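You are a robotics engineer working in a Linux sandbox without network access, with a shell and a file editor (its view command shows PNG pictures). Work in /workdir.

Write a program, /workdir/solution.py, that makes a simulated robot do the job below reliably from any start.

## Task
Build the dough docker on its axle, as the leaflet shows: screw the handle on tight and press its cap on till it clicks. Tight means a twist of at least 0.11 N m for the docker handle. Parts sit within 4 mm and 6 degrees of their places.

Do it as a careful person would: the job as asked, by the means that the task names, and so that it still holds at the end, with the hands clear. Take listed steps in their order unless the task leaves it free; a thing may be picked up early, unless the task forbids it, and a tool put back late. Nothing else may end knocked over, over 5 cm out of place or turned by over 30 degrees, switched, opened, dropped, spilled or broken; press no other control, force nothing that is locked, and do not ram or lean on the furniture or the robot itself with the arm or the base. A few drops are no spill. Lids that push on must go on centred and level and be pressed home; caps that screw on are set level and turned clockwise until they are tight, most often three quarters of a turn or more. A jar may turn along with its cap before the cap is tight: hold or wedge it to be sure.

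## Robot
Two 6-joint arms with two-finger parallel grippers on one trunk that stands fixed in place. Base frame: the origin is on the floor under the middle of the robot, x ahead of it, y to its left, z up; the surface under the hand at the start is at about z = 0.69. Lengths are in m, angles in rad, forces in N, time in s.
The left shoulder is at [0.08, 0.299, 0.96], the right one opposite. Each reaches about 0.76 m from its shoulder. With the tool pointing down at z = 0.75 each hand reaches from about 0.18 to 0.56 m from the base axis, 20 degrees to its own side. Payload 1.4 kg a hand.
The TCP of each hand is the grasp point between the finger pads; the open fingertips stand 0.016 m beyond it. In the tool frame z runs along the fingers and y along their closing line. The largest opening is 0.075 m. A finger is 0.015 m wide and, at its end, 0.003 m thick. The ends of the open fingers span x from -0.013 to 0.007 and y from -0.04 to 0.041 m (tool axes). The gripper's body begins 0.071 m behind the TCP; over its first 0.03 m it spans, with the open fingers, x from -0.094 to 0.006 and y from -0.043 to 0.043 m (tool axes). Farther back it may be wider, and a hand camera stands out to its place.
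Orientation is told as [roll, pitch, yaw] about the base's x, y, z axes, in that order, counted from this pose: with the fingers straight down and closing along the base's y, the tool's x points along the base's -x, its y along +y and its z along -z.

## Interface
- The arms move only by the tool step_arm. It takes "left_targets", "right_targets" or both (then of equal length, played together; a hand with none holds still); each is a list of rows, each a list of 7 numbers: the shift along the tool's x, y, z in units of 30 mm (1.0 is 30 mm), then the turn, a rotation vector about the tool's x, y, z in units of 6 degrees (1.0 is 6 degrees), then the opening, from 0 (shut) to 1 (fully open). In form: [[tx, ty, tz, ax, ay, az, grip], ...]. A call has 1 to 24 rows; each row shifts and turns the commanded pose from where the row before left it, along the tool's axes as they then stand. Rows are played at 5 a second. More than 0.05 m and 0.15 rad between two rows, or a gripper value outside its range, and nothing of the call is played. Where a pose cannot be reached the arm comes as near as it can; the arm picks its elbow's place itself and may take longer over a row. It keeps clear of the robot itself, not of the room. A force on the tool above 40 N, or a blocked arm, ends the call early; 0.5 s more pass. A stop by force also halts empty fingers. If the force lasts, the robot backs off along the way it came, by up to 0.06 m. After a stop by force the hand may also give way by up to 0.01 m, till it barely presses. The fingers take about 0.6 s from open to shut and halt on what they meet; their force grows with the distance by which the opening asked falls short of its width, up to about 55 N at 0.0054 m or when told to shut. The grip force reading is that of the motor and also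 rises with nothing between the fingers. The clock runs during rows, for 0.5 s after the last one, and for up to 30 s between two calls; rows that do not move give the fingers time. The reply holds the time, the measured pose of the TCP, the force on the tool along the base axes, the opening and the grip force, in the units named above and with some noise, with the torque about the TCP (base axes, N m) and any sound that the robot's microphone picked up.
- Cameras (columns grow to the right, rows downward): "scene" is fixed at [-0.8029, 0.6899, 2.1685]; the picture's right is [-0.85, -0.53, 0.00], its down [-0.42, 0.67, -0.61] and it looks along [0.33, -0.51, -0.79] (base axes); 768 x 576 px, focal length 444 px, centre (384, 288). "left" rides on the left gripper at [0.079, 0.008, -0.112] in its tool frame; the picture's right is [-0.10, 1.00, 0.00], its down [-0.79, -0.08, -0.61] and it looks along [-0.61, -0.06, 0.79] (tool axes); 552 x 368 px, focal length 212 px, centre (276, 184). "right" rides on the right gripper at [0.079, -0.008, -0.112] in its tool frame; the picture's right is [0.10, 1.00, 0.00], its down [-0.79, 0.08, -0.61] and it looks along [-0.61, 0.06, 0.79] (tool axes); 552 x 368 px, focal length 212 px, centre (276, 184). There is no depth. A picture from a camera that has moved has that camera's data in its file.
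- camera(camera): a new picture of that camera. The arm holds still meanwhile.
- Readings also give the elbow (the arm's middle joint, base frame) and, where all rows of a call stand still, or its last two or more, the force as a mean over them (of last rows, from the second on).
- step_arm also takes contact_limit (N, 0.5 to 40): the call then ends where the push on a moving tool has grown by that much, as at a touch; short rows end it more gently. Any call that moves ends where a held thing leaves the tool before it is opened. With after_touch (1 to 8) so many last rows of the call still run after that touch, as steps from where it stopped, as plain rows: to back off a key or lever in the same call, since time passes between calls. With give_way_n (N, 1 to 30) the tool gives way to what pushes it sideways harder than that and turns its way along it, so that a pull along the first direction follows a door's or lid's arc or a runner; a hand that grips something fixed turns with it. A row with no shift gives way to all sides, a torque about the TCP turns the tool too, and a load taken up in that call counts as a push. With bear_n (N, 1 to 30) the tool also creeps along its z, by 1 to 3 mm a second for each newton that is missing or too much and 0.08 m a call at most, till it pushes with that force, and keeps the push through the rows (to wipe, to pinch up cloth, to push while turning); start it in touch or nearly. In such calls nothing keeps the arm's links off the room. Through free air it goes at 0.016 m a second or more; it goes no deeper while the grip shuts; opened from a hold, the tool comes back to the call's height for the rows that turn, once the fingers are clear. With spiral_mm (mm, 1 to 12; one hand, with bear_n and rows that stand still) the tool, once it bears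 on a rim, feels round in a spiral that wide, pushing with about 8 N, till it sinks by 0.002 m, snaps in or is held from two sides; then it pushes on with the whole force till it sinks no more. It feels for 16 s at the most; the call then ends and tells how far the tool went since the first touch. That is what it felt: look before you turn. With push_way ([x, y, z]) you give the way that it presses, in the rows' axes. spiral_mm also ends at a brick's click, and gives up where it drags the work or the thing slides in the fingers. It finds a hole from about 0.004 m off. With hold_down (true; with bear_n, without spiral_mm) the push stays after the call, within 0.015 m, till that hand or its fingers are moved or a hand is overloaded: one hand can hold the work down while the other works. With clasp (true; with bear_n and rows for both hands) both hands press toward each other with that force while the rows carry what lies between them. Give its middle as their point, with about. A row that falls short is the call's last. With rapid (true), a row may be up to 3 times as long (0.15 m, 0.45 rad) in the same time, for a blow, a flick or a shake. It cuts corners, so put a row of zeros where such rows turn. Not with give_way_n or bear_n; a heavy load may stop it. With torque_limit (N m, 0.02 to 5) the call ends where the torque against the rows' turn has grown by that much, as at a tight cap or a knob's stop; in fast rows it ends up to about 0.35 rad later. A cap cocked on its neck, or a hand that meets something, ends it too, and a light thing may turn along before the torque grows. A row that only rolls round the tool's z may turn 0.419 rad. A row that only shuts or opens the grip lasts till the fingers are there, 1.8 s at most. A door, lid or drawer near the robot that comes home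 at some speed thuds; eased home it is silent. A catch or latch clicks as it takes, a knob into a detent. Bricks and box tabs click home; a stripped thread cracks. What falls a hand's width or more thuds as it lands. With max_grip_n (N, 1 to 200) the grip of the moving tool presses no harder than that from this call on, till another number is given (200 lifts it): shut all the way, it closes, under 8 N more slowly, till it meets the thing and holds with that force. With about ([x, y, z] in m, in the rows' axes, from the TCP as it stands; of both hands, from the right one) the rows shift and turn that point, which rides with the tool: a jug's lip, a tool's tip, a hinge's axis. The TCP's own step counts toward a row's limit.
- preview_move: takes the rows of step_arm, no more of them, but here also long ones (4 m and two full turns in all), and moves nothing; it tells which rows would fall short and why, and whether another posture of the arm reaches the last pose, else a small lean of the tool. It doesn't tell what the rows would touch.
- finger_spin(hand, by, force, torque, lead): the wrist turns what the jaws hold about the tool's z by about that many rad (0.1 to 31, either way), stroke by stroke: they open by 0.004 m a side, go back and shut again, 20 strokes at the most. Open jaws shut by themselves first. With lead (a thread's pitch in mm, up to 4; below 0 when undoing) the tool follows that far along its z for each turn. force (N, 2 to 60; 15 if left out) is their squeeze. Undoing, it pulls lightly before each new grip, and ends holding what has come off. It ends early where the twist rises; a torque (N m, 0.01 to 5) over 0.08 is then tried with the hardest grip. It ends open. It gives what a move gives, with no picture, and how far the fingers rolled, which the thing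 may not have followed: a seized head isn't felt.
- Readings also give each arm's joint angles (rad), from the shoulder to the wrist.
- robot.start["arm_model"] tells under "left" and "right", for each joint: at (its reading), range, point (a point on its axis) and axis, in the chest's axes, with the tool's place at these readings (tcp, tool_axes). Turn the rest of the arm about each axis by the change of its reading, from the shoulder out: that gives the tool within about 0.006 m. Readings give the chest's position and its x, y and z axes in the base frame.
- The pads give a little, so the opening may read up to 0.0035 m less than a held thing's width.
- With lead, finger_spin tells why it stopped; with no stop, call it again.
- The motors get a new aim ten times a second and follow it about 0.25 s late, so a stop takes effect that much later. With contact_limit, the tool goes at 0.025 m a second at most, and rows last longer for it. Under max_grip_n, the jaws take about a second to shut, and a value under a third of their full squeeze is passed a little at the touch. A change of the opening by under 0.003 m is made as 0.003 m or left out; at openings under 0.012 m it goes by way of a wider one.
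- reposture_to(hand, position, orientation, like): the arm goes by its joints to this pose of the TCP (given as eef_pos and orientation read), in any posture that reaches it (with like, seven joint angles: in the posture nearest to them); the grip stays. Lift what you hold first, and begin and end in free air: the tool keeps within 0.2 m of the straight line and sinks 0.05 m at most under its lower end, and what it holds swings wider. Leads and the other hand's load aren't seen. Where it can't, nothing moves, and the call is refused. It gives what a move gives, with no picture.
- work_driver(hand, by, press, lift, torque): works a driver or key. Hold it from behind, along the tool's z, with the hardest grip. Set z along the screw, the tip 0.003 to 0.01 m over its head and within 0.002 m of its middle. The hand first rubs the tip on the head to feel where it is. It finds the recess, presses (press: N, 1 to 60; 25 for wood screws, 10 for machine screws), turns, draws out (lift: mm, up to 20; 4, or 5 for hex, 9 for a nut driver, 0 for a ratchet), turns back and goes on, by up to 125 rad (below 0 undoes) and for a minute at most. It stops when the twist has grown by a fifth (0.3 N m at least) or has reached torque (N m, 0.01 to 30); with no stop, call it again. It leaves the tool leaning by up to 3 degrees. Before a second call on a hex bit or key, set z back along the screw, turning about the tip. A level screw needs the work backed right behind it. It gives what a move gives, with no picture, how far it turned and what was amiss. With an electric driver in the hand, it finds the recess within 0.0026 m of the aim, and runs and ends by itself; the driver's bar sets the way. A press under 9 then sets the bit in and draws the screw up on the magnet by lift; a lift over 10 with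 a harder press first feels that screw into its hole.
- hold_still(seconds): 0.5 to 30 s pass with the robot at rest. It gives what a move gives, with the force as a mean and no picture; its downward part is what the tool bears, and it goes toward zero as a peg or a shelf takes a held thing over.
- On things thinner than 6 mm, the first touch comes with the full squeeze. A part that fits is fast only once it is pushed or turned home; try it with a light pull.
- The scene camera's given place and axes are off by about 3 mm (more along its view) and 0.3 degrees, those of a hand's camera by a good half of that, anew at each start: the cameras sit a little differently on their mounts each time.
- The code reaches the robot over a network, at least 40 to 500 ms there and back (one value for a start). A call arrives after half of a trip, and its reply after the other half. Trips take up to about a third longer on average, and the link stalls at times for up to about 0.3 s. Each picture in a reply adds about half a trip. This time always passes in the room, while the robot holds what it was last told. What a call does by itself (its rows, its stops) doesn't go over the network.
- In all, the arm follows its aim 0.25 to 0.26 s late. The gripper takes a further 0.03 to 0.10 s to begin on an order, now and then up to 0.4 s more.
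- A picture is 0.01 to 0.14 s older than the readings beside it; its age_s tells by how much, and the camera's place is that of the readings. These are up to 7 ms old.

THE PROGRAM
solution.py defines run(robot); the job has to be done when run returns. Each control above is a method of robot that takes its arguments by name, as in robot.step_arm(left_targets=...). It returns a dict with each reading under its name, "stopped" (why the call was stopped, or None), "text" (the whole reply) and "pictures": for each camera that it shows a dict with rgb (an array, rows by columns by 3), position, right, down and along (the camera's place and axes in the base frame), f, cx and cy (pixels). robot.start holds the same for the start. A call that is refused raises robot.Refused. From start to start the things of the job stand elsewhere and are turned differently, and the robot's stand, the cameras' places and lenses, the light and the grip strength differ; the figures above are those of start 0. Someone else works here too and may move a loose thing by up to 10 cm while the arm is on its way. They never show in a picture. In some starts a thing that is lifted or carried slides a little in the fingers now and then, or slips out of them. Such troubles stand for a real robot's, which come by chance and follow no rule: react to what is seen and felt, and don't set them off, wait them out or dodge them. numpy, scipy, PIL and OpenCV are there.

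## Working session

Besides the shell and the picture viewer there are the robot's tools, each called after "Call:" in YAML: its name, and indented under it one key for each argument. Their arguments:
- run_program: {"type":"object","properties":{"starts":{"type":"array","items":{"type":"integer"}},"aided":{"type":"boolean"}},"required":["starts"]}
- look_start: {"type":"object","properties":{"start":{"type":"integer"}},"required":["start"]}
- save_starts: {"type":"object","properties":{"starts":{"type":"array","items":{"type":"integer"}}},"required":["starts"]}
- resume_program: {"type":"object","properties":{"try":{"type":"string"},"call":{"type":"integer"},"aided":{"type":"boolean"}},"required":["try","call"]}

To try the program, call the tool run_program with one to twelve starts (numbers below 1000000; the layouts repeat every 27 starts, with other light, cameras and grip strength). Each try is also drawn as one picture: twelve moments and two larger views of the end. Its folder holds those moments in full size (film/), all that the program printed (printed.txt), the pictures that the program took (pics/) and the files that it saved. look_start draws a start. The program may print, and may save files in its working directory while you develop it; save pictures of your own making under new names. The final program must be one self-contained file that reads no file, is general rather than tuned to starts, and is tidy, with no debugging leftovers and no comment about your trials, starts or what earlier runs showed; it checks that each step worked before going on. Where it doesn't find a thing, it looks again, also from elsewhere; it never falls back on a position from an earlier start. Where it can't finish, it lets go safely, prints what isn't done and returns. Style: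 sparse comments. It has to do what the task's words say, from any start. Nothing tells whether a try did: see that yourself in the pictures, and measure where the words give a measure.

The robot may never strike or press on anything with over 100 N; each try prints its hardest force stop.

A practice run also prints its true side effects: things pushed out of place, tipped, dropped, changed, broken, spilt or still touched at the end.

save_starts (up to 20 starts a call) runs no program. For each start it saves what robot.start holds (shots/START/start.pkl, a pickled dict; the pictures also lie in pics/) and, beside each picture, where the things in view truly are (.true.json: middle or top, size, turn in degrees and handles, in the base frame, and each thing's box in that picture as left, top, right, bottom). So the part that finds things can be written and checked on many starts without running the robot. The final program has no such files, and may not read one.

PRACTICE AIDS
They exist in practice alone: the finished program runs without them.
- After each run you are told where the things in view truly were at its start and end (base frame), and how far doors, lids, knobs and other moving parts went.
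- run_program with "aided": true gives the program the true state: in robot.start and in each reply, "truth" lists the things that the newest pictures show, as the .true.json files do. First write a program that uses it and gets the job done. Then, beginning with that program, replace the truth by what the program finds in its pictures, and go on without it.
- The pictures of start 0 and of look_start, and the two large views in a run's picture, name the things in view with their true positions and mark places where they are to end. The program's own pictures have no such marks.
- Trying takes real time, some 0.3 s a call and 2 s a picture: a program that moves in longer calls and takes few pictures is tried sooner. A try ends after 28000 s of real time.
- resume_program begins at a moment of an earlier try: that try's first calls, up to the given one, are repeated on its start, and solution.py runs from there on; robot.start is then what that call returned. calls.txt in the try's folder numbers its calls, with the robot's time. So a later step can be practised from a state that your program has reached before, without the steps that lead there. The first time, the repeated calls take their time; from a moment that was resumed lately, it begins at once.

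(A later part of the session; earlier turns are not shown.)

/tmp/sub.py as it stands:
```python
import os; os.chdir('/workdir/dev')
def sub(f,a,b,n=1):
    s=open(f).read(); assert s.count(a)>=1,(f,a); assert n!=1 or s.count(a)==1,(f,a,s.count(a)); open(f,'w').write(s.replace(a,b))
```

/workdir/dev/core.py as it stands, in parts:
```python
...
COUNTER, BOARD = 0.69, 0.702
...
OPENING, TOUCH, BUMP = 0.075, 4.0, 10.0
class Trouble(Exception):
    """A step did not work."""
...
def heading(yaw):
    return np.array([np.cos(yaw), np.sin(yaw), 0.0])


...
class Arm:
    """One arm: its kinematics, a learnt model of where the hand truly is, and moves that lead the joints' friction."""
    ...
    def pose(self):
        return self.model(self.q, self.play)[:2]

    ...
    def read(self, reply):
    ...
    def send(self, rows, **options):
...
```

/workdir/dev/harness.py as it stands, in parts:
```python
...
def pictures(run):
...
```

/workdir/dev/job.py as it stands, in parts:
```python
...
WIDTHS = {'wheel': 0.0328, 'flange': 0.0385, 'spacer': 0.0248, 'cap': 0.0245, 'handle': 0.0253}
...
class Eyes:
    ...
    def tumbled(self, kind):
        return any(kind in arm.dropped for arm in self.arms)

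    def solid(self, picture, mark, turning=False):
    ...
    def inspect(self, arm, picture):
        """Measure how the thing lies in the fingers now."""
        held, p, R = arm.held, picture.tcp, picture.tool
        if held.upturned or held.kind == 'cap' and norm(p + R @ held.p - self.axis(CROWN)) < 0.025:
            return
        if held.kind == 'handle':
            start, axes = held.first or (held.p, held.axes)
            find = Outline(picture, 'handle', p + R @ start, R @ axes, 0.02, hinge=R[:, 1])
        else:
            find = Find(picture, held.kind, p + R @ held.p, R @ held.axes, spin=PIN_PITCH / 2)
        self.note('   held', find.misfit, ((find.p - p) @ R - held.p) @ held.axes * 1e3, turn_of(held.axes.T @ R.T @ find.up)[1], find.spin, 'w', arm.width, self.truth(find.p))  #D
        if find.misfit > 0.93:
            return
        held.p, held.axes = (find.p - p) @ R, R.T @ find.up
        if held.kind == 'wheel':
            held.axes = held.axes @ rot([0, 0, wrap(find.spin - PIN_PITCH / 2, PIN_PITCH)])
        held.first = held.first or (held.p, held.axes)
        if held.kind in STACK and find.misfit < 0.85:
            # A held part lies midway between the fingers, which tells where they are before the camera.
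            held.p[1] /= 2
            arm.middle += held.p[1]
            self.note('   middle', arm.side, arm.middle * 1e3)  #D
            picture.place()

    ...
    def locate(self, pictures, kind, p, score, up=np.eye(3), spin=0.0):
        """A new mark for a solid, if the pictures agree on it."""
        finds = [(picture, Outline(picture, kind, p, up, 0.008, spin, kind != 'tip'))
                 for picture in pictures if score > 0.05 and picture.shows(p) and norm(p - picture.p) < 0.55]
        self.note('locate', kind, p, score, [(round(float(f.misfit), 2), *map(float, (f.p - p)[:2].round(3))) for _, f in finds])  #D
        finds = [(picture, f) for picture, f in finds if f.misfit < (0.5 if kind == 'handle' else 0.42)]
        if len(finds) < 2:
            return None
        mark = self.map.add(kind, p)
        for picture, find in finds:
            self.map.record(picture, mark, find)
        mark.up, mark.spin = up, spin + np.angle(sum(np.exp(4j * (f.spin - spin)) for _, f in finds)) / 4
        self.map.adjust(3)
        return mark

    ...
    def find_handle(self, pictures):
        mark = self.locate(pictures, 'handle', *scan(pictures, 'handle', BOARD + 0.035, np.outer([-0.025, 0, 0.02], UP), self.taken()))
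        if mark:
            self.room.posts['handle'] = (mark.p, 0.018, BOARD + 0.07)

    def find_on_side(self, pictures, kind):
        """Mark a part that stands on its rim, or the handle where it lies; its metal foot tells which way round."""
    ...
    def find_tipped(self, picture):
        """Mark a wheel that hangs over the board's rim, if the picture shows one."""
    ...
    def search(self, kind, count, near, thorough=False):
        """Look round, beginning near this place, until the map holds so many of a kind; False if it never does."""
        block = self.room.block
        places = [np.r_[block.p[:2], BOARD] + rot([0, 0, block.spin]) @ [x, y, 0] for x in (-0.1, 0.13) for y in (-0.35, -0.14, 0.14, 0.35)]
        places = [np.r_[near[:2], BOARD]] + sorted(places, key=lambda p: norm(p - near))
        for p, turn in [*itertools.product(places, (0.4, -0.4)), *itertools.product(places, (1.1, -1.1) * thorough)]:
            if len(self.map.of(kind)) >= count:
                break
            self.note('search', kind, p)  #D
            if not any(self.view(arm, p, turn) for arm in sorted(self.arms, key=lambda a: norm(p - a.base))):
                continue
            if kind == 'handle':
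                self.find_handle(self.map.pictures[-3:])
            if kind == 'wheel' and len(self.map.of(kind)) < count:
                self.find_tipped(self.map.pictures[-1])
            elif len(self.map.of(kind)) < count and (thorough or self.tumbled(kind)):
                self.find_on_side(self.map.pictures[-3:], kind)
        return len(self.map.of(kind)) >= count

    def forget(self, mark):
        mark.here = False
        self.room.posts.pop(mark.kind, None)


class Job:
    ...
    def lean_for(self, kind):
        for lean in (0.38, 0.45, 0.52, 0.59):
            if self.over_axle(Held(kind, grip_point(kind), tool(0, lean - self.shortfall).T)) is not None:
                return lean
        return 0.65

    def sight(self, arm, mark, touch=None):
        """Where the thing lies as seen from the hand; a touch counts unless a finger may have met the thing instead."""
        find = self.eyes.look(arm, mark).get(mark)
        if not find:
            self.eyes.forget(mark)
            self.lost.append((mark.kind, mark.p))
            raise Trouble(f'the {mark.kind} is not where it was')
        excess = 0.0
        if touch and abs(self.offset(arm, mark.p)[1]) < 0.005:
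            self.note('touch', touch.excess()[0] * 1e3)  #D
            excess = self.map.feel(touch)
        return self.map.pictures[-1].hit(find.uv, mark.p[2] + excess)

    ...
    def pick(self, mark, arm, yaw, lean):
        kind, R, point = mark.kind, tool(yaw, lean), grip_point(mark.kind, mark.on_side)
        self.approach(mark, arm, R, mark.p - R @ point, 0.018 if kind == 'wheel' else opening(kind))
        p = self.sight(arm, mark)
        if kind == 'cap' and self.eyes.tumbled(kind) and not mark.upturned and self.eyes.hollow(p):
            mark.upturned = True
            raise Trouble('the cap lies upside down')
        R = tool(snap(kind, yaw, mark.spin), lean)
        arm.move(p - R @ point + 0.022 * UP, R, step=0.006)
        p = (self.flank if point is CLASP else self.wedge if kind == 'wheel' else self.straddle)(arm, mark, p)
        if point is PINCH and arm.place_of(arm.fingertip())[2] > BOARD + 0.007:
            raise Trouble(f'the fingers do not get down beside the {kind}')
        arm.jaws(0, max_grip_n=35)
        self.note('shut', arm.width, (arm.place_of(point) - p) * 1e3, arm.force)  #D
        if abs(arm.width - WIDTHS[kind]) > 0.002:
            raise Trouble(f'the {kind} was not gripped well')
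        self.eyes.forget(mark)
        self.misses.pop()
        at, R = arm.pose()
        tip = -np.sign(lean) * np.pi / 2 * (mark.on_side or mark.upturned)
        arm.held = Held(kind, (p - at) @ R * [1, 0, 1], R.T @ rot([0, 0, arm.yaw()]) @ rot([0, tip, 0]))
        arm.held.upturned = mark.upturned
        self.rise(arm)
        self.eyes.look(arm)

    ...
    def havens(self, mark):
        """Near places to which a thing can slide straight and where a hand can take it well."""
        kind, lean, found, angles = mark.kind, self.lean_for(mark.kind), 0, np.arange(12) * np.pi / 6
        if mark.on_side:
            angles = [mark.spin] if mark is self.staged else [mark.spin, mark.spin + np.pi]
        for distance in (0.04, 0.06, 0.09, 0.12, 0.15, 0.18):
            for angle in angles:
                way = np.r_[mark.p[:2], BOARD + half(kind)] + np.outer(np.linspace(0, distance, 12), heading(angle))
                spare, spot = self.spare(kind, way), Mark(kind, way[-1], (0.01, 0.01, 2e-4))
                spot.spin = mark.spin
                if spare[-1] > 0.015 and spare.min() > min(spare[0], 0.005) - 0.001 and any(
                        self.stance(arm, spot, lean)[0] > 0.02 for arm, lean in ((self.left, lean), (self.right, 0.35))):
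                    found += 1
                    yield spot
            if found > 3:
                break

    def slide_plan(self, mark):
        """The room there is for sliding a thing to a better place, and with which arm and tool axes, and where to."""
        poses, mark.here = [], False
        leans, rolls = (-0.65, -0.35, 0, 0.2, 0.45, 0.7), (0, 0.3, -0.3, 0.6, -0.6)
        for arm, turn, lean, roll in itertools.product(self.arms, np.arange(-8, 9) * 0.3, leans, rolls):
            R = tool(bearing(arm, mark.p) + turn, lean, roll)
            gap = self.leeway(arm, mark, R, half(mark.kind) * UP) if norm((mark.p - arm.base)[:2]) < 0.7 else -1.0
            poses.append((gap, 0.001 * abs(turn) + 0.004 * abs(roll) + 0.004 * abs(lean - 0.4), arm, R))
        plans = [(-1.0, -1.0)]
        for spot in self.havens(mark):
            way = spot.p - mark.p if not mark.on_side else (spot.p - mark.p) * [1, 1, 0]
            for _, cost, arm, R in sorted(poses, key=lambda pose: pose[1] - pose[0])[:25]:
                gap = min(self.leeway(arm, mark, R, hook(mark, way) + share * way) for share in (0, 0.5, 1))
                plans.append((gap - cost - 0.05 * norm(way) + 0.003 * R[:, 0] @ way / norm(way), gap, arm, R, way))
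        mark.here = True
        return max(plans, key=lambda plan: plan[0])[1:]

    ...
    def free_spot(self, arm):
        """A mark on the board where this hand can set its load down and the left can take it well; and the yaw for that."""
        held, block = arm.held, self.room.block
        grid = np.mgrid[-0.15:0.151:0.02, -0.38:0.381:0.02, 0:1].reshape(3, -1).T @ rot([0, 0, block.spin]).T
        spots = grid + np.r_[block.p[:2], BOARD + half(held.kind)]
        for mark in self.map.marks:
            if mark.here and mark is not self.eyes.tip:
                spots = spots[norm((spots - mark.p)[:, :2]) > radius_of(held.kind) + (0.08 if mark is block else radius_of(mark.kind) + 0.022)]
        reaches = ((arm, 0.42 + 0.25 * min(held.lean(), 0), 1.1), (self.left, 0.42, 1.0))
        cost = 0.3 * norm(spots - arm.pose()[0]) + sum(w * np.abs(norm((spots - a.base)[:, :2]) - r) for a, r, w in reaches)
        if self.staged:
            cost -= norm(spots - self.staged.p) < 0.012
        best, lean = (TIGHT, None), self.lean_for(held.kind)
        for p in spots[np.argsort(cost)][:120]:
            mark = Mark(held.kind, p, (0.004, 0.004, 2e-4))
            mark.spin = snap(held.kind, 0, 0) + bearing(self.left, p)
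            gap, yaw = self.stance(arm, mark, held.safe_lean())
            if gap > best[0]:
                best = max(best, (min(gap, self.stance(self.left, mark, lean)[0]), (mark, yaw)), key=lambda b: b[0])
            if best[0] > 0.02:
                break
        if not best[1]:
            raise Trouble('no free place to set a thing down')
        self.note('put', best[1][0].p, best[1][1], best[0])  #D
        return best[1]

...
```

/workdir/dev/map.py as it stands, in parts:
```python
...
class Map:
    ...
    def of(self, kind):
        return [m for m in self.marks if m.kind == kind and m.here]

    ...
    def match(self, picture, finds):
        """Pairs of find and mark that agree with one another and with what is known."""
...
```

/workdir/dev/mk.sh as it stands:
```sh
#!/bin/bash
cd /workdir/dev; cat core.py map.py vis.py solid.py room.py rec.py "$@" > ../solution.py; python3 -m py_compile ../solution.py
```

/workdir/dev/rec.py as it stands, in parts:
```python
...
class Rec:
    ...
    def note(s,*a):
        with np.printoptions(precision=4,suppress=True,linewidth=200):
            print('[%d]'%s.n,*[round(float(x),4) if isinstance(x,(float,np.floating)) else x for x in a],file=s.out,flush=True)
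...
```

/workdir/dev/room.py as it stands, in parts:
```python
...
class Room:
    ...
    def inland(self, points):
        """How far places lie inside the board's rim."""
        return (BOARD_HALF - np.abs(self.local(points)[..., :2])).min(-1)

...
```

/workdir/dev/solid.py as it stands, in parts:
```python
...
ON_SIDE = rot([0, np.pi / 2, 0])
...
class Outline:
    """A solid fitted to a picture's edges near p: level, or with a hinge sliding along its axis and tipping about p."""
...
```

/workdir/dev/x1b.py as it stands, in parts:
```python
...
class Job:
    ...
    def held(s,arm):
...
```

```bash
cd /workdir/dev; cp job.py job_v8.py; PYTHONPATH=/tmp python3 - <<'E'
from sub import *
sub('job.py','''        """Near places to which a thing can slide straight and where a hand can take it well."""
        kind, lean, found, angles = mark.kind, self.lean_for(mark.kind), 0, np.arange(12) * np.pi / 6
        if mark.on_side:
            angles = [mark.spin] if mark is self.staged else [mark.spin, mark.spin + np.pi]
        for distance in (0.04, 0.06, 0.09, 0.12, 0.15, 0.18):
            for angle in angles:
''','''        """Short straight ways to places where a hand can take a thing well, or to which it may be pushed over."""
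        kind, lean, found = mark.kind, self.lean_for(mark.kind), []
        if mark.on_side:
            ways = np.outer([0.04] if mark is self.staged else [0.04, -0.04], heading(mark.spin))
            spare = self.spare(kind, mark.p + ways)
            return ways[spare >= min(spare.max(), 0.015)]
        for distance in (0.04, 0.06, 0.09, 0.12, 0.15, 0.18):
            for angle in np.arange(12) * np.pi / 6:
''')
sub('job.py','''                    found += 1
                    yield spot
            if found > 3:
                break
''','''                    found.append(spot.p - mark.p)
            if len(found) > 3:
                break
        return found
''')
sub('job.py','''        for spot in self.havens(mark):
            way = spot.p - mark.p if not mark.on_side else (spot.p - mark.p) * [1, 1, 0]
''','''        for way in self.havens(mark):
''')
sub('job.py','''if f.misfit < (0.5 if kind == 'handle' else 0.42)]
        if len(finds) < 2:''','''if f.misfit < (0.5 if kind == 'handle' and up is not ON_SIDE else 0.43)]
        if len(finds) < 2:''')
sub('job.py','''        block = self.room.block
        places = [np.r_[block.p[:2], BOARD]''','''        block, first = self.room.block, len(self.map.pictures)
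        places = [np.r_[block.p[:2], BOARD]''')
sub('job.py','''            if kind == 'handle':
                self.find_handle(self.map.pictures[-3:])
            if kind == 'wheel' and len(self.map.of(kind)) < count:
                self.find_tipped(self.map.pictures[-1])
            elif len(self.map.of(kind)) < count and (thorough or self.tumbled(kind)):
                self.find_on_side(self.map.pictures[-3:], kind)
''','''            pictures = self.map.pictures[first:][-3:]
            if kind == 'handle':
                self.find_handle(pictures)
            if kind == 'wheel' and len(self.map.of(kind)) < count:
                self.find_tipped(pictures[-1])
            elif len(self.map.of(kind)) < count and (thorough or self.tumbled(kind)):
                self.find_on_side(pictures, kind)
''')
sub('job.py','''        if abs(arm.width - WIDTHS[kind]) > 0.002:
            raise Trouble(f'the {kind} was not gripped well')
''','''        if arm.width < 0.3 * WIDTHS[kind]:
            self.miss(mark)
        if abs(arm.width - WIDTHS[kind]) > 0.002:
            raise Trouble(f'the {kind} was not gripped well')
''')
sub('job.py','''    def sight(self, arm, mark, touch=None):''','''    def miss(self, mark):
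        self.eyes.forget(mark)
        self.lost.append((mark.kind, mark.p))
        raise Trouble(f'the {mark.kind} is not where it was')

    def sight(self, arm, mark, touch=None):''')
sub('job.py','''            self.eyes.forget(mark)
            self.lost.append((mark.kind, mark.p))
            raise Trouble(f'the {mark.kind} is not where it was')
        excess''','''            self.miss(mark)
        excess''')
E
cat > x10.py <<'E'


_follow = Arm.follow
_plan = {}
def follow(self, path, *a, **k):
    if not _plan:
        dice = _plan['dice'] = np.random.default_rng(int(1e4 * abs(self.zero[0]) + 1e4 * abs(self.zero[1])))
        _plan.update(handle=1, cap=1, spacer=1, flange=1)
    if self.held and not a and not k and len(path) > 6 and _plan.get(self.held.kind) and self.side == 'left' and self.pose()[0][2] < 0.85:
        _plan[self.held.kind] -= 1
        n = int(_plan['dice'].uniform(0.1, 0.6) * len(path)) + 1
        _follow(self, path[:n], rest=0)
        self.robot.note('TROUBLE INJECT', self.held.kind, self.pose()[0])
        self.send([[0.0] * 6 + [(self.width + 0.008) / OPENING]] * 3 + [[0.0] * 7] * 6)
    return _follow(self, path, *a, **k)
Arm.follow = follow
E
./mk.sh job.py x10.py
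```

```text
(no output)
```

Call:
run_program:
  starts: [6,9,11,13]
  aided: true

```text
start 6: the program ran to its end; ended at 5186 s after 1463 calls; force stops 0; side effects: dd handle on the floor; picture: runs/035_start6/film.png
truly, at the start (base frame, m): end flange middle [0.404, 0.175, 0.706], turned -90.0 degrees; pin wheel middle [0.677, 0.458, 0.706], turned -37.0 degrees; spacer ring middle [0.619, 0.03, 0.706], turned -56.0 degrees; pin wheel middle [0.548, 0.226, 0.706], turned -91.0 degrees; spacer ring middle [0.609, -0.04, 0.706], turned -22.0 degrees; pin wheel middle [0.452, 0.536, 0.706], turned 98.0 degrees; spacer ring middle [0.624, -0.11, 0.706], turned 12.0 degrees; pin wheel middle [0.424, 0.423, 0.706], turned 99.0 degrees; spacer ring middle [0.482, 0.021, 0.706], turned -30.0 degrees; pin wheel middle [0.534, 0.365, 0.706], turned 63.0 degrees; spacer ring middle [0.529, -0.05, 0.706], turned 80.0 degrees; pin wheel middle [0.555, 0.457, 0.706], turned 76.0 degrees; spacer ring middle [0.544, -0.12, 0.706], turned 114.0 degrees; pin wheel middle [0.464, 0.276, 0.706], turned -114.0 degrees; end flange middle [0.404, 0.095, 0.706], turned 148.0 degrees; docker handle middle [0.584, -0.185, 0.737], turned -90.0 degrees
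truly, at the end (base frame, m): docker handle middle [0.301, 0.041, 0.014], turned -20.0 degrees

start 9: the program ran to its end; ended at 2116 s after 877 calls; force stops 0; side effects: none; picture: runs/035_start9/film.png
truly, at the start (base frame, m): end flange middle [0.304, 0.175, 0.706], turned -90.0 degrees; pin wheel middle [0.552, 0.224, 0.706], turned -109.0 degrees; spacer ring middle [0.519, 0.03, 0.706], turned -56.0 degrees; pin wheel middle [0.592, 0.435, 0.706], turned 177.0 degrees; spacer ring middle [0.509, -0.04, 0.706], turned -22.0 degrees; pin wheel middle [0.548, 0.533, 0.706], turned -32.0 degrees; spacer ring middle [0.524, -0.11, 0.706], turned 12.0 degrees; pin wheel middle [0.339, 0.259, 0.706], turned -1.0 degrees; spacer ring middle [0.489, 0.09, 0.706], turned -138.0 degrees; pin wheel middle [0.436, 0.344, 0.706], turned -114.0 degrees; spacer ring middle [0.429, -0.05, 0.706], turned 80.0 degrees; pin wheel middle [0.554, 0.303, 0.706], turned 86.0 degrees; spacer ring middle [0.444, -0.12, 0.706], turned 114.0 degrees; pin wheel middle [0.295, 0.337, 0.706], turned 158.0 degrees; end flange middle [0.304, 0.095, 0.706], turned 148.0 degrees; docker handle middle [0.484, -0.185, 0.737], turned -90.0 degrees
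truly, at the end (base frame, m): end flange middle [0.409, 0.14, 0.898], turned -82.0 degrees; pin wheel middle [0.409, 0.14, 0.805], turned -150.0 degrees; pin wheel middle [0.409, 0.14, 0.855], turned 118.0 degrees; pin wheel middle [0.409, 0.14, 0.872], turned -88.0 degrees; pin wheel middle [0.41, 0.14, 0.788], turned -99.0 degrees; pin wheel middle [0.409, 0.14, 0.822], turned -175.0 degrees; pin wheel middle [0.409, 0.14, 0.839], turned 33.0 degrees; pin wheel middle [0.409, 0.14, 0.889], turned 62.0 degrees; end flange middle [0.409, 0.14, 0.779], turned 140.0 degrees; docker handle middle [0.409, 0.14, 0.942], turned 21.0 degrees; handle cap middle [0.409, 0.14, 0.975], turned 144.0 degrees; floured tray middle [0.512, -0.535, 0.707], turned -89.0 degrees; docker axle middle [0.409, 0.14, 0.81], turned -91.0 degrees

start 11: the program ran to its end; ended at 2121 s after 907 calls; force stops 0; side effects: none; picture: runs/035_start11/film.png
truly, at the start (base frame, m): end flange middle [0.304, 0.175, 0.706], turned -90.0 degrees; pin wheel middle [0.573, 0.215, 0.706], turned -91.0 degrees; spacer ring middle [0.519, 0.03, 0.706], turned -56.0 degrees; pin wheel middle [0.593, 0.503, 0.706], turned -37.0 degrees; spacer ring middle [0.509, -0.04, 0.706], turned -22.0 degrees; pin wheel middle [0.496, 0.515, 0.706], turned -29.0 degrees; spacer ring middle [0.524, -0.11, 0.706], turned 12.0 degrees; pin wheel middle [0.383, 0.461, 0.706], turned 172.0 degrees; spacer ring middle [0.429, 0.001, 0.706], turned -174.0 degrees; pin wheel middle [0.455, 0.36, 0.706], turned -114.0 degrees; spacer ring middle [0.429, -0.05, 0.706], turned 80.0 degrees; pin wheel middle [0.312, 0.349, 0.706], turned -97.0 degrees; spacer ring middle [0.444, -0.12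, 0.706], turned 114.0 degrees; pin wheel middle [0.446, 0.214, 0.706], turned -138.0 degrees; end flange middle [0.304, 0.095, 0.706], turned 148.0 degrees; docker handle middle [0.484, -0.185, 0.737], turned -90.0 degrees
truly, at the end (base frame, m): end flange middle [0.409, 0.14, 0.898], turned -27.0 degrees; pin wheel middle [0.409, 0.141, 0.805], turned -121.0 degrees; pin wheel middle [0.409, 0.14, 0.872], turned -125.0 degrees; pin wheel middle [0.409, 0.14, 0.855], turned -91.0 degrees; pin wheel middle [0.409, 0.14, 0.839], turned 86.0 degrees; pin wheel middle [0.409, 0.14, 0.822], turned -177.0 degrees; pin wheel middle [0.409, 0.14, 0.889], turned -63.0 degrees; pin wheel middle [0.409, 0.141, 0.788], turned -95.0 degrees; end flange middle [0.409, 0.14, 0.779], turned 27.0 degrees; docker handle middle [0.409, 0.14, 0.942], turned 21.0 degrees; handle cap middle [0.409, 0.14, 0.975], turned 16.0 degrees; docker axle middle [0.409, 0.14, 0.81], turned -90.0 degrees; floured tray middle [0.516, -0.521, 0.707], turned -89.0 degrees

start 13: the program ran to its end; ended at 2359 s after 988 calls; force stops 0; side effects: none; picture: runs/035_start13/film.png
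truly, at the start (base frame, m): end flange middle [0.404, 0.125, 0.706], turned -90.0 degrees; pin wheel middle [0.532, 0.206, 0.706], turned 124.0 degrees; spacer ring middle [0.619, -0.02, 0.706], turned -56.0 degrees; pin wheel middle [0.624, 0.473, 0.706], turned 89.0 degrees; spacer ring middle [0.609, -0.09, 0.706], turned -22.0 degrees; pin wheel middle [0.429, 0.209, 0.706], turned 79.0 degrees; spacer ring middle [0.624, -0.16, 0.706], turned 12.0 degrees; pin wheel middle [0.34, 0.202, 0.706], turned -85.0 degrees; spacer ring middle [0.488, 0.006, 0.706], turned 31.0 degrees; pin wheel middle [0.528, 0.327, 0.706], turned 63.0 degrees; spacer ring middle [0.529, -0.1, 0.706], turned 80.0 degrees; pin wheel middle [0.506, 0.458, 0.706], turned -22.0 degrees; spacer ring middle [0.544, -0.17, 0.706], turned 114.0 degrees; pin wheel middle [0.432, 0.341, 0.706], turned -31.0 degrees; end flange middle [0.404, 0.045, 0.706], turned 148.0 degrees; docker handle middle [0.584, -0.235, 0.737], turned -90.0 degrees
truly, at the end (base frame, m): end flange middle [0.509, 0.09, 0.898], turned -108.0 degrees; pin wheel middle [0.509, 0.09, 0.788], turned 91.0 degrees; pin wheel middle [0.509, 0.09, 0.889], turned 30.0 degrees; pin wheel middle [0.509, 0.09, 0.805], turned 62.0 degrees; spacer ring middle [0.509, 0.09, 0.881], turned 99.0 degrees; pin wheel middle [0.509, 0.09, 0.822], turned -119.0 degrees; pin wheel middle [0.509, 0.09, 0.839], turned 25.0 degrees; pin wheel middle [0.509, 0.09, 0.872], turned -76.0 degrees; pin wheel middle [0.509, 0.09, 0.855], turned -87.0 degrees; end flange middle [0.509, 0.09, 0.779], turned 138.0 degrees; docker handle middle [0.509, 0.09, 0.942], turned 19.0 degrees; handle cap middle [0.509, 0.09, 0.975], turned -15.0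 degrees
```

```bash
cd /workdir; for s in 6 9 11 13; do echo == $s; grep -n "TROUBLE\|on side\|hollow\|thud\|slide plan\|END" runs/035_start$s/notes.txt | cut -c1-200 | sed 's/  */ /g' | head -30; done
```

```text
== 6
66:[49] TROUBLE INJECT flange [0.4051 0.1762 0.7471]
67:[50] TROUBLE the flange slipped out of the fingers
153:[146] TROUBLE INJECT spacer [0.487 0.0218 0.7442]
154:[147] TROUBLE the spacer slipped out of the fingers
597:[666] TROUBLE INJECT handle [ 0.361 -0.0005 0.7657]
604:[674] TEXT step_arm heard: thud
608:[676] TROUBLE the handle is not where it was
829:[837] TROUBLE no handle was found
988:[951] TROUBLE no handle was found
1002:[959] TROUBLE the handle is not where it was
1224:[1118] TROUBLE no handle was found
1384:[1232] TROUBLE no handle was found
1543:[1347] TROUBLE no handle was found
1704:[1461] TROUBLE no handle was found
1705:[1463] END ['set the handle on', 'tighten it', 'press the cap on']
== 9
71:[53] TROUBLE INJECT flange [0.3035 0.1772 0.7517]
72:[54] TROUBLE the flange slipped out of the fingers
158:[139] TROUBLE INJECT spacer [0.4935 0.0821 0.739 ]
159:[140] TROUBLE the spacer slipped out of the fingers
491:[541] slide plan [0.2991 0.3351 0.7065] 0.022 ('left', array([ 0., 0., -1.]), array([ 0.045 , 0.0779, -0. ]))
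508:[555] slide plan [0.3012 0.3446 0.7065] 0.022 ('left', array([ 0.176 , 0.0922, -0.9801]), array([0.06, 0. , 0. ]))
603:[680] TROUBLE INJECT handle [ 0.3914 -0.0449 0.7668]
609:[687] TROUBLE the hand was stopped
687:[822] TROUBLE INJECT cap [ 0.3444 -0.0308 0.7445]
688:[823] TROUBLE the cap slipped out of the fingers
692:[827] TROUBLE the cap is not where it was
700:[837] hollow 46.0 44.0 TRUE cap d=[ 3.6 -8.8 0. ] yaw 140.0 tilt 0
728:[877] END []
== 11
59:[39] TROUBLE the flange is not where it was
72:[49] TROUBLE INJECT flange [0.3017 0.0978 0.726 ]
79:[53] TROUBLE the flange slipped out of the fingers
94:[76] TROUBLE the flange is not where it was
174:[173] TROUBLE INJECT spacer [0.4273 0.0045 0.7252]
175:[174] TROUBLE the spacer slipped out of the fingers
485:[536] TEXT step_arm heard: thud | stopped in row 9 (left hand): the held thing left the tool; the commanded pose is now the measured one
486:[536] TROUBLE the spacer slipped out of the fingers
582:[666] TEXT step_arm heard: thud | stopped in row 24 (right hand): the held thing left the tool; the commanded pose is now the measured one
583:[666] TROUBLE the flange slipped out of the fingers
641:[732] TROUBLE INJECT handle [ 0.3535 -0.0047 0.758 ]
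704:[861] TROUBLE INJECT cap [0.4618 0.0495 0.7365]
705:[862] TROUBLE the cap slipped out of the fingers
713:[870] hollow 45.0 46.0 TRUE cap d=[-0.8 1.8 -0. ] yaw 111.0 tilt 0
743:[907] END []
== 13
72:[54] TROUBLE INJECT flange [0.3966 0.1261 0.7356]
73:[55] TROUBLE the flange slipped out of the fingers
165:[163] TROUBLE INJECT spacer [ 0.4824 -0.0026 0.7514]
166:[164] TROUBLE the spacer slipped out of the fingers
738:[793] TROUBLE INJECT handle [ 0.3529 -0.0154 0.7664]
800:[925] TROUBLE the cap is not where it was
812:[938] TROUBLE INJECT cap [ 0.4878 -0.037 0.7485]
813:[939] TROUBLE the cap slipped out of the fingers
819:[946] TROUBLE the cap is not where it was
824:[951] hollow 59.5 59.0 TRUE cap d=[ 0.8 4.8 -0. ] yaw -8.0 tilt 0
853:[988] END []
```

```bash
cd /workdir; sed -n 585,612p runs/035_start6/notes.txt | cut -c1-200 | sed 's/  */ /g'; echo; sed -n 598,630p runs/035_start9/notes.txt | cut -c1-200 | sed 's/  */ /g'; echo; sed -n 636,655p runs/035_start11/notes.txt | cut -c1-200 | sed 's/  */ /g'; echo;  sed -n 734,750p runs/035_start13/notes.txt | cut -c1-200 | sed 's/  */ /g'; cat dev/pics.py
```

```text
[652] set (-1.1 -0.8 0.5) (-0.8 -0.4 0.7) (-0.7 -0.3 1.1) 12.6/3,0/-0.3/[-4.7] 10.4/17,0/4.1/[-1.5]
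[655] solid block 0.5162 [ 0.7 -0.4]
[655] solid handle 0.3152 [-0.8 -0.1]
[655] look right 1 1 0.35
[655] plan handle [ 0.3624 -0.0012 0.737 ] 0.022 ('left', -0.8997, 0.52)
[660] solid handle 0.3702 [-2.5 0.9]
[660] look left 2 2 1.2187
[662] solid handle 0.3275 [ 0.2 -0.2]
[662] look left 2 2 0.1767
[664] solid handle 0.2725 [0.9 0.6]
[664] look left 2 2 0.2504
[665] shut 0.0254 [ 0.8996 -0.5686 0.7367] [-0.5 1.2 5.2]
[666] TROUBLE INJECT handle [ 0.361 -0.0005 0.7657]
[669] held 0.5279 [-1.9747 -0.231 -8.6666] 0.224 0.0 w 0.0254 TRUE handle d=[ 8.7 1.5 23.8] yaw -46.0 tilt 1
[669] look left 1 1 0.1516
[669] put [0.365 0.0049 0.737 ] -0.769 0.022
[671] held 0.4731 [ -1.5346 -0.203 -15.2937] 0.1 0.0 w 0.0254 TRUE handle d=[3.6 6.8 7.8] yaw -45.0 tilt 11
[671] look left 1 1 0.3935
[673] set (0.2 0.4 0.9) 19.1/19,0/6.3/[-0.3]
[674] TEXT step_arm heard: thud
[676] solid handle 0.7349 [3.1 0.8]
[676] solid handle 0.7401 [ 5.2 28.5]
[676] look left 1 1 0.0372
[676] TROUBLE the handle is not where it was
[676] search handle [0.3611 0.0033 0.702 ]
[679] solid block 0.5493 [-1.9 0.7]
[679] look left 1 1 0.3985
[679] locate handle [0.393 0.039 0.737] 0.0356 []

[672] solid handle 0.2942 [1.3 1. ]
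[672] look left 2 2 0.4441
[674] solid handle 0.2456 [1.5 0.8]
[674] look left 2 2 0.6904
[679] shut 0.0251 [ 0.3357 -0.5853 1.9591] [-0.4 -0.6 -0.6]
[680] TROUBLE INJECT handle [ 0.3914 -0.0449 0.7668]
[683] held 0.6198 [ 0.6114 5.4117 21.7933] 0.028 0.0 w 0.0251 TRUE handle d=[ 6.9 -3.4 52.6] yaw -46.0 tilt 1
[683] look left 1 1 0.0013
[686] held 0.5716 [0.0598 0.1895 2.9863] 0.02 0.0 w 0.0251 TRUE handle d=[ 2. 3.5 55. ] yaw 20.0 tilt 2
[686] solid tip 0.3875 [2.8 2.9]
[686] look left 1 1 0.05
[687] TROUBLE the hand was stopped
[688] put [ 0.3988 -0.0445 0.737 ] -0.7941 0.022
[690] held 0.5809 [ 0.331 -7.3531 -3.9115] -0.328 0.0 w 0.0251 TRUE handle d=[ 0.5 -8.2 51. ] yaw -44.0 tilt 1
[690] look left 1 1 0.7504
[692] set (-0.5 -2.6 -0.6) (-1.0 -2.0 0.1) (-0.9 -0.1 1.6) (-0.8 -0.2 1.8) (-0.8 -0.3 2.0) 59.8/26,0/6.0/[0.4]
[695] solid handle 0.6407 [ 0.5 -10.3]
[695] solid handle 0.4107 [ 0. -23.5]
[695] look left 1 1 11.75
[695] plan handle [ 0.3979 -0.0443 0.737 ] 0.022 ('left', -0.6877, 0.38)
[697] solid handle 0.3629 [3.3 1.4]
[697] look left 3 2 1.1483
[699] solid handle 0.291 [-0.4 0.2]
[699] look left 1 1 0.3
[701] solid handle 0.2458 [-1.2 0.9]
[701] look left 1 1 1.05
[705] shut 0.0254 [ 0.7965 -1.734 1.5139] [-0.3 0.9 0.5]
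[707] held 0.4219 [ 0.0061 -0.1485 0.3807] 0.016 0.0 w 0.0254 TRUE handle d=[ 5.3 -11.1 -0.4] yaw -45.0 tilt 0
[707] look left 2 1 0.1473
[710] held 0.3838 [-0.0017 0.1388 -0.1432] 0.012 0.0 w 0.0254 TRUE handle d=[ 8.6 -8.9 -0.2] yaw 22.0 tilt 0
[710] look left 0 0 
[712] held 0.389 [ 0. -0.1388 0.1432] -0.012 0.0 w 0.0254 TRUE handle d=[ 8.6 -9.8 -0.5] yaw 22.0 tilt 1
[712] look left 0 0 

[727] solid handle 0.3809 [-0.4 2.8]
[727] look left 2 1 1.6
[729] solid handle 0.3425 [-0.6 1.3]
[729] look left 2 1 0.95
[731] shut 0.0258 [-0.3115 -0.0882 -0.4613] [ 0. -0.8 -0.3]
[732] TROUBLE INJECT handle [ 0.3535 -0.0047 0.758 ]
[735] held 0.4301 [ 0.09 -0.2361 -22.5022] -0.004 0.0 w 0.0254 TRUE handle d=[ 0.8 -1.1 0.2] yaw -40.0 tilt 0
[735] look left 1 1 0.7385
[738] held 0.392 [-0.0033 -0.0621 -0.2754] 0.012 0.0 w 0.0252 TRUE handle d=[ 0.2 0.1 -0.3] yaw 20.0 tilt 0
[738] look left 1 1 0.144
[740] held 0.3772 [-0.0011 0.0591 0.3655] -0.012 0.0 w 0.0252 TRUE handle d=[ 0.2 0. -0.2] yaw 21.0 tilt 1
[740] look left 1 1 0.0864
[745] hover (0, 0.0075) [0.4076 0.1409 0.9189] TRUE axle d=[-1.4 0.9 0. ] yaw -90.0 tilt 0
[747] gauge (-0.4 1.3 0.3) (-0.4 0.2 -0.4) (-3.7 1.4 5.7) (-2.7 -0.4 6.3) (-2.5 -0.8 5.7) (-1.2 -0.7 5.7) (-1.2 -0.7 5.7) (-0.8 -0.7 5.7) 9.0/3,0/0.0/[-0.3] 8.5/21,0/3.6/[-0.0]
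[747] gauged -0.423
[750] held 0.3661 [-0.0008 -0.0652 -0.1871] 0.008 0.0 w 0.0252 TRUE handle d=[-0.3 0. 0.7] yaw 21.0 tilt 0
[750] look left 1 1 0.1788
[752] held 0.3754 [-0. 0. -0.] 0.0 0.0 w 0.0252 TRUE handle d=[-0.5 -0.7 -0.1] yaw 21.0 tilt 1
[752] look left 1 1 0.308
[752] hover (0, 0) [0.4076 0.1408 0.9189] TRUE axle d=[-1.4 0.8 0. ] yaw -90.0 tilt 0

[789] solid block 0.5521 [-3.8 1.1]
[789] solid handle 0.2424 [-1. 0.9]
[789] look left 1 1 0.95
[792] shut 0.0252 [-0.3927 -0.7123 0.525 ] [0.6 0.4 0.8]
[793] TROUBLE INJECT handle [ 0.3529 -0.0154 0.7664]
[796] held 0.5145 [ -1.8304 0.7243 -18.2415] 0.1 0.0 w 0.025 TRUE handle d=[ 0.4 1. 11.6] yaw -47.0 tilt 3
[796] solid block 0.5245 [-2.7 1.2]
[796] look left 1 1 0.2251
[799] held 0.2692 [ 0.3647 -0.5968 -11.3957] -0.032 0.0 w 0.025 TRUE handle d=[-0.3 1.1 0.7] yaw 19.0 tilt 2
[799] look left 1 0 
[801] held 0.273 [-0.0455 0.003 0.024 ] 0.004 0.0 w 0.025 TRUE handle d=[-0.6 1.7 0.8] yaw 19.0 tilt 0
[801] look left 0 0 
[804] hover (0, 0.0075) [0.5085 0.092 0.9189] TRUE axle d=[-0.5 2. 0. ] yaw -90.0 tilt 0
[806] gauge (1.9 -0.3 0.2) (1.7 -0.2 0.5) (-0.6 -0.1 0.5) (-2.6 -0.5 3.4) (-2.0 -0.7 3.6) (0.4 -0.7 4.2) (0.3 -0.9 6.4) 21.3/9,0/1.0/[-0.2] 20.8/21,0/3.7/[0.2]
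[806] gauged 0.4236
[809] held 0.2625 [ 0.0456 -0.0031 -0.0239] -0.004 0.0 w 0.025 TRUE handle d=[-0.3 1.6 0.8] yaw 20.0 tilt 1
[809] solid tip 0.5065 [ 1.6 -5.6]
"""pics.py RUN out cols scale l,t,r,b calls...: montage of logged pictures (turned upright)."""
import sys,pickle,glob,cv2,numpy as np
run=glob.glob('/workdir/runs/%s*'%sys.argv[1])[0]; L=pickle.load(open(run+'/log.pkl','rb'))
cols=int(sys.argv[3]); sc=float(sys.argv[4]); l,t,r,b=map(int,sys.argv[5].split(',')); ims=[]; ids=[]
for a in sys.argv[6:]:
    if '-' in a: x,y=map(int,a.split('-')); ids+=range(x,min(y+1,len(L)))
    else: ids.append(int(a))
for i in ids:
    if L[i][0]!='camera': continue
    for k,c in L[i][2]['pictures'].items():
        im=cv2.imdecode(c['rgb'],1)[t:b,l:r][::-1,::-1,::-1]
        im=cv2.resize(np.ascontiguousarray(im),None,fx=sc,fy=sc,interpolation=cv2.INTER_CUBIC)
        cv2.putText(im,'%d%s'%(i,k[0]),(3,14),0,0.5,(0,255,255),1); ims.append(im)
while len(ims)%cols: ims.append(ims[0]*0)
cv2.imwrite(sys.argv[2],np.vstack([np.hstack(ims[i:i+cols]) for i in range(0,len(ims),cols)]))
```

```bash
cd /workdir; python3 - <<'E'
import glob,re
for d in sorted(glob.glob('runs/0[23]*_start*')):
    if d[5:8] in('032','033','034','035'): continue
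    try: L=open(d+'/notes.txt').read().splitlines()
    except: continue
    prev=None
    for l in L:
        if ' shut ' in l: prev='shut'
        m=re.match(r'\[(\d+)\]\s+held (\S+) \[(.*?)\] (\S+) \S+ w (\S+) TRUE (\w+)',l)
        if m:
            v=[float(x) for x in m[3].split()]
            if (max(map(abs,v))>4 or abs(float(m[4]))>0.2) and (m[6] in('handle','cap') or prev!='shut'): print(d[5:],prev,re.sub(' +',' ',l)[:150])
            prev='held'
E
```

```text
021_start31 held [649] held 0.8305 [-6.9398 0.79 0. ] 0.0 0.2058 w 0.0324 TRUE wheel d=[ 1.3 -3.3 -0.8] yaw -89.0 tilt 10
021_start31 shut [787] held 0.4337 [ 2.8414 0.4923 -13.7329] -0.204 0.0 w 0.0251 TRUE handle d=[ 3.9 -5. -1.3] yaw -49.0 tilt 14
021_start33 held [111] held 0.9452 [-6.673 -0.2167 0. ] 0.0 0.2402 w 0.0314 TRUE wheel d=[-1.7 5.5 0.4] yaw -47.0 tilt 1
021_start33 held [119] held 0.9396 [2.1042 4.4614 0. ] 0.0 0.2598 w 0.0314 TRUE wheel d=[3.4 7.2 0.9] yaw -45.0 tilt 1
021_start33 held [121] held 0.9053 [ 4.3573 -4.4712 -0. ] 0.0 0.2546 w 0.0314 TRUE wheel d=[3.4 1.3 1.2] yaw -45.0 tilt 0
021_start34 held [248] held 0.6538 [ 8.2019 -0.2706 0. ] 0.0 0.2618 w 0.0245 TRUE ring d=[-0.1 -2. -1.2] yaw -35.0 tilt 1
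021_start41 held [111] held 0.8965 [-5.8595 1.1316 0. ] 0.0 0.212 w 0.0313 TRUE wheel d=[-8.3 8.8 0.9] yaw 102.0 tilt 0
021_start41 held [113] held 0.8278 [ 6.0499 -2.5007 -0. ] 0.0 0.2553 w 0.0313 TRUE wheel d=[-5.4 1.9 1.2] yaw 105.0 tilt 1
021_start41 held [271] held 0.6827 [8.1948 0.0054 0. ] 0.0 0.2618 w 0.0249 TRUE ring d=[-5.5 3.8 0.6] yaw -61.0 tilt 1
021_start45 held [320] held 0.9092 [-6.7755 0.8294 0. ] 0.0 0.2796 w 0.0315 TRUE wheel d=[-0.9 -1.9 2.1] yaw 169.0 tilt 5
025_start39 held [170] held 0.7766 [ 8.1115 -0.5716 0. ] 0.0 0.2618 w 0.0241 TRUE ring d=[ 3.4 -2.5 -0.9] yaw -42.0 tilt 0
025_start44 held [711] held 0.3808 [ 0.0663 0.2283 -4.1437] -0.016 0.0 w 0.0252 TRUE handle d=[-2. -2. 0.5] yaw 17.0 tilt 1
025_start47 held [609] held 0.3931 [ 0.0178 -0.2116 -4.3037] -0.004 0.0 w 0.0253 TRUE handle d=[-3.1 1.1 -0.3] yaw 21.0 tilt 3
025_start48 held [154] held 0.9406 [-5.6214 -2.1596 0. ] 0.0 0.236 w 0.0326 TRUE wheel d=[-4.1 5.5 -0.8] yaw -105.0 tilt 1
025_start48 held [156] held 0.933 [-6.5921 -0.4716 -0. ] 0.0 0.2587 w 0.0326 TRUE wheel d=[-4.3 7.4 1.3] yaw -105.0 tilt 0
025_start49 held [536] held 0.4595 [8.5951 1.0549 0. ] 0.0 0.2618 w 0.0249 TRUE ring d=[-11.5 -5.4 1.1] yaw 30.0 tilt 0
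025_start50 held [145] held 0.6859 [ 8.3829 0.1128 -0. ] 0.0 0.2618 w 0.0243 TRUE ring d=[-2.5 -2.1 0.2] yaw 32.0 tilt 1
025_start53 held [274] held 0.8834 [-8.4539 -0.0425 -0. ] 0.0 0.2618 w 0.025 TRUE ring d=[-4.7 -4.9 0.1] yaw -6.0 tilt 1
025_start53 held [364] held 0.9031 [-8.243 1.5017 -0. ] 0.0 0.2618 w 0.0238 TRUE ring d=[-9.5 -7.5 -0.3] yaw -171.0 tilt 1
027_start35 held [211] held 0.8894 [-4.3444 4.3565 0. ] 0.0 0.2704 w 0.0315 TRUE wheel d=[2.6 3. 0.3] yaw -12.0 tilt 3
027_start35 held [213] held 0.797 [ 3.1029 -4.957 0. ] 0.0 0.356 w 0.0315 TRUE wheel d=[ 1.3 -2.4 0.7] yaw -13.0 tilt 3
027_start44 held [278] held 0.9337 [-8.9592 0.5799 -0. ] 0.0 0.2749 w 0.032 TRUE wheel d=[-7.5 4. 1.1] yaw -78.0 tilt 1
027_start44 held [280] held 0.9236 [-9.6033 -0.6848 -0. ] 0.0 0.3129 w 0.032 TRUE wheel d=[-8.8 4. 0.4] yaw -78.0 tilt 1
027_start44 held [288] held 0.8505 [9.5756 0.1467 0. ] 0.0 0.2469 w 0.032 TRUE wheel d=[-1.2 -2.8 1. ] yaw -81.0 tilt 1
027_start44 held [378] held 0.6164 [ 8.377 1.0881 -0. ] 0.0 0.2618 w 0.0238 TRUE ring d=[-2.6 -0.6 1.1] yaw 44.0 tilt 0
027_start46 held [358] held 0.9044 [ 4.6309 1.9334 -0. ] 0.0 0.3086 w 0.0313 TRUE wheel d=[-6.6 -3.4 0.9] yaw -11.0 tilt 1
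027_start46 held [360] held 0.832 [ 5.5154 -2.9178 0. ] 0.0 0.2973 w 0.0313 TRUE wheel d=[-5.1 -8.9 -0.3] yaw -14.0 tilt 1
027_start48 held [569] held 0.9473 [-5.8945 2.1947 0. ] 0.0 0.2032 w 0.0319 TRUE wheel d=[-2.9 1.2 1.2] yaw -19.0 tilt 1
027_start53 held [374] held 0.8806 [-8.4036 0.7399 0. ] 0.0 0.2618 w 0.0248 TRUE ring d=[-6.5 -3.5 0.5] yaw -5.0 tilt 1
028_start12 held [166] held 0.6006 [ 8.2051 -0.9986 -0. ] 0.0 0.2618 w 0.0242 TRUE ring d=[ 4.4 -3.9 -0.8] yaw -39.0 tilt 0
028_start12 held [300] held 0.6373 [ 7.8346 -0.4683 -0. ] 0.0 0.2618 w 0.0244 TRUE ring d=[ 3.9 -4.2 -0.1] yaw -73.0 tilt 0
028_start12 held [574] held 0.6179 [ 8.4426 -0.7938 -0. ] 0.0 0.2618 w 0.0239 TRUE ring d=[ 4.2 -5.5 0.2] yaw 27.0 tilt 0
028_start35 held [342] held 0.7088 [-4.3386 2.6759 0. ] 0.0 0.3318 w 0.0312 TRUE wheel d=[ 3.1 -1.1 0.1] yaw -50.0 tilt 1
028_start39 held [159] held 0.6975 [ 8.2515 -1.0337 0. ] 0.0 0.2618 w 0.0245 TRUE ring d=[ 5.8 -3.9 0.1] yaw -39.0 tilt 0
028_start47 held [203] held 0.8924 [-6.938 1.4358 0. ] 0.0 0.2332 w 0.0313 TRUE wheel d=[-9.3 5.4 0.2] yaw 135.0 tilt 1
028_start47 held [205] held 0.8512 [ 6.447 -1.8368 0. ] 0.0 0.2688 w 0.0313 TRUE wheel d=[-6.2 -0.7 1.8] yaw 136.0 tilt 1
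031_start12 held [413] held 0.6273 [ 7.8929 -0.4995 -0. ] 0.0 0.2618 w 0.0239 TRUE ring d=[ 4.2 -4.9 0.6] yaw 26.0 tilt 0
031_start12 held [476] held 0.6539 [ 8.4282 -0.3542 -0. ] 0.0 0.2618 w 0.0239 TRUE ring d=[ 4.7 -4.8 0. ] yaw 135.0 tilt 0
031_start12 held [824] held 0.813 [10.5318 -2.4467 -0. ] 0.0 0.2618 w 0.0387 TRUE flange d=[ 3.3 -11.4 -0.5] yaw -68.0 tilt 12
031_start19 held [409] held 0.5576 [ 8.1615 -1.2716 0. ] 0.0 0.2618 w 0.0248 TRUE ring d=[-3.3 -8.1 -0. ] yaw 121.0 tilt 0
031_start20 shut [682] held 0.374 [ 1.2249 0.4494 -16.0852] -0.076 0.0 w 0.0252 TRUE handle d=[-3.4 -0.5 -0.9] yaw -47.0 tilt 6
031_start39 held [167] held 0.7227 [ 8.1406 -0.8776 0. ] 0.0 0.2618 w 0.0245 TRUE ring d=[ 4.6 -3.9 -0.8] yaw -38.0 tilt 0
031_start46 shut [655] held 0.4721 [-0.6327 -0.6703 -4.3634] 0.144 0.0 w 0.0251 TRUE handle d=[ -8. -14.2 -3.1] yaw -98.0 tilt 1
031_start47 held [131] held 0.7012 [ 8.3813 -0.3697 0. ] 0.0 0.2618 w 0.0237 TRUE ring d=[-4.6 -0.2 1.6] yaw -152.0 tilt 0
```

```bash
cd /workdir/dev; PYTHONPATH=/tmp python3 - <<'E'
from sub import *
sub('job.py','''            find = Outline(picture, 'handle', p + R @ start, R @ axes, 0.02, hinge=R[:, 1])
''','''            for reach in (0.02, 0.035):
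                find = Outline(picture, 'handle', p + R @ start, R @ axes, reach, hinge=R[:, 1])
                if find.misfit < 0.48:
                    break
''')
sub('job.py','''        if self.staged:
            cost -=''','''        cost += np.maximum(0.08 - self.room.inland(spots), 0)
        if self.staged:
            cost -=''')
E
cat > mkfinal.sh <<'E'
#!/bin/bash
cd /workdir/dev; cat core.py map.py vis.py solid.py room.py job.py | grep -v '#D$' > ../solution.py; python3 -m py_compile ../solution.py
E
chmod +x mkfinal.sh; ./mk.sh job.py
```

```text
(no output)
```

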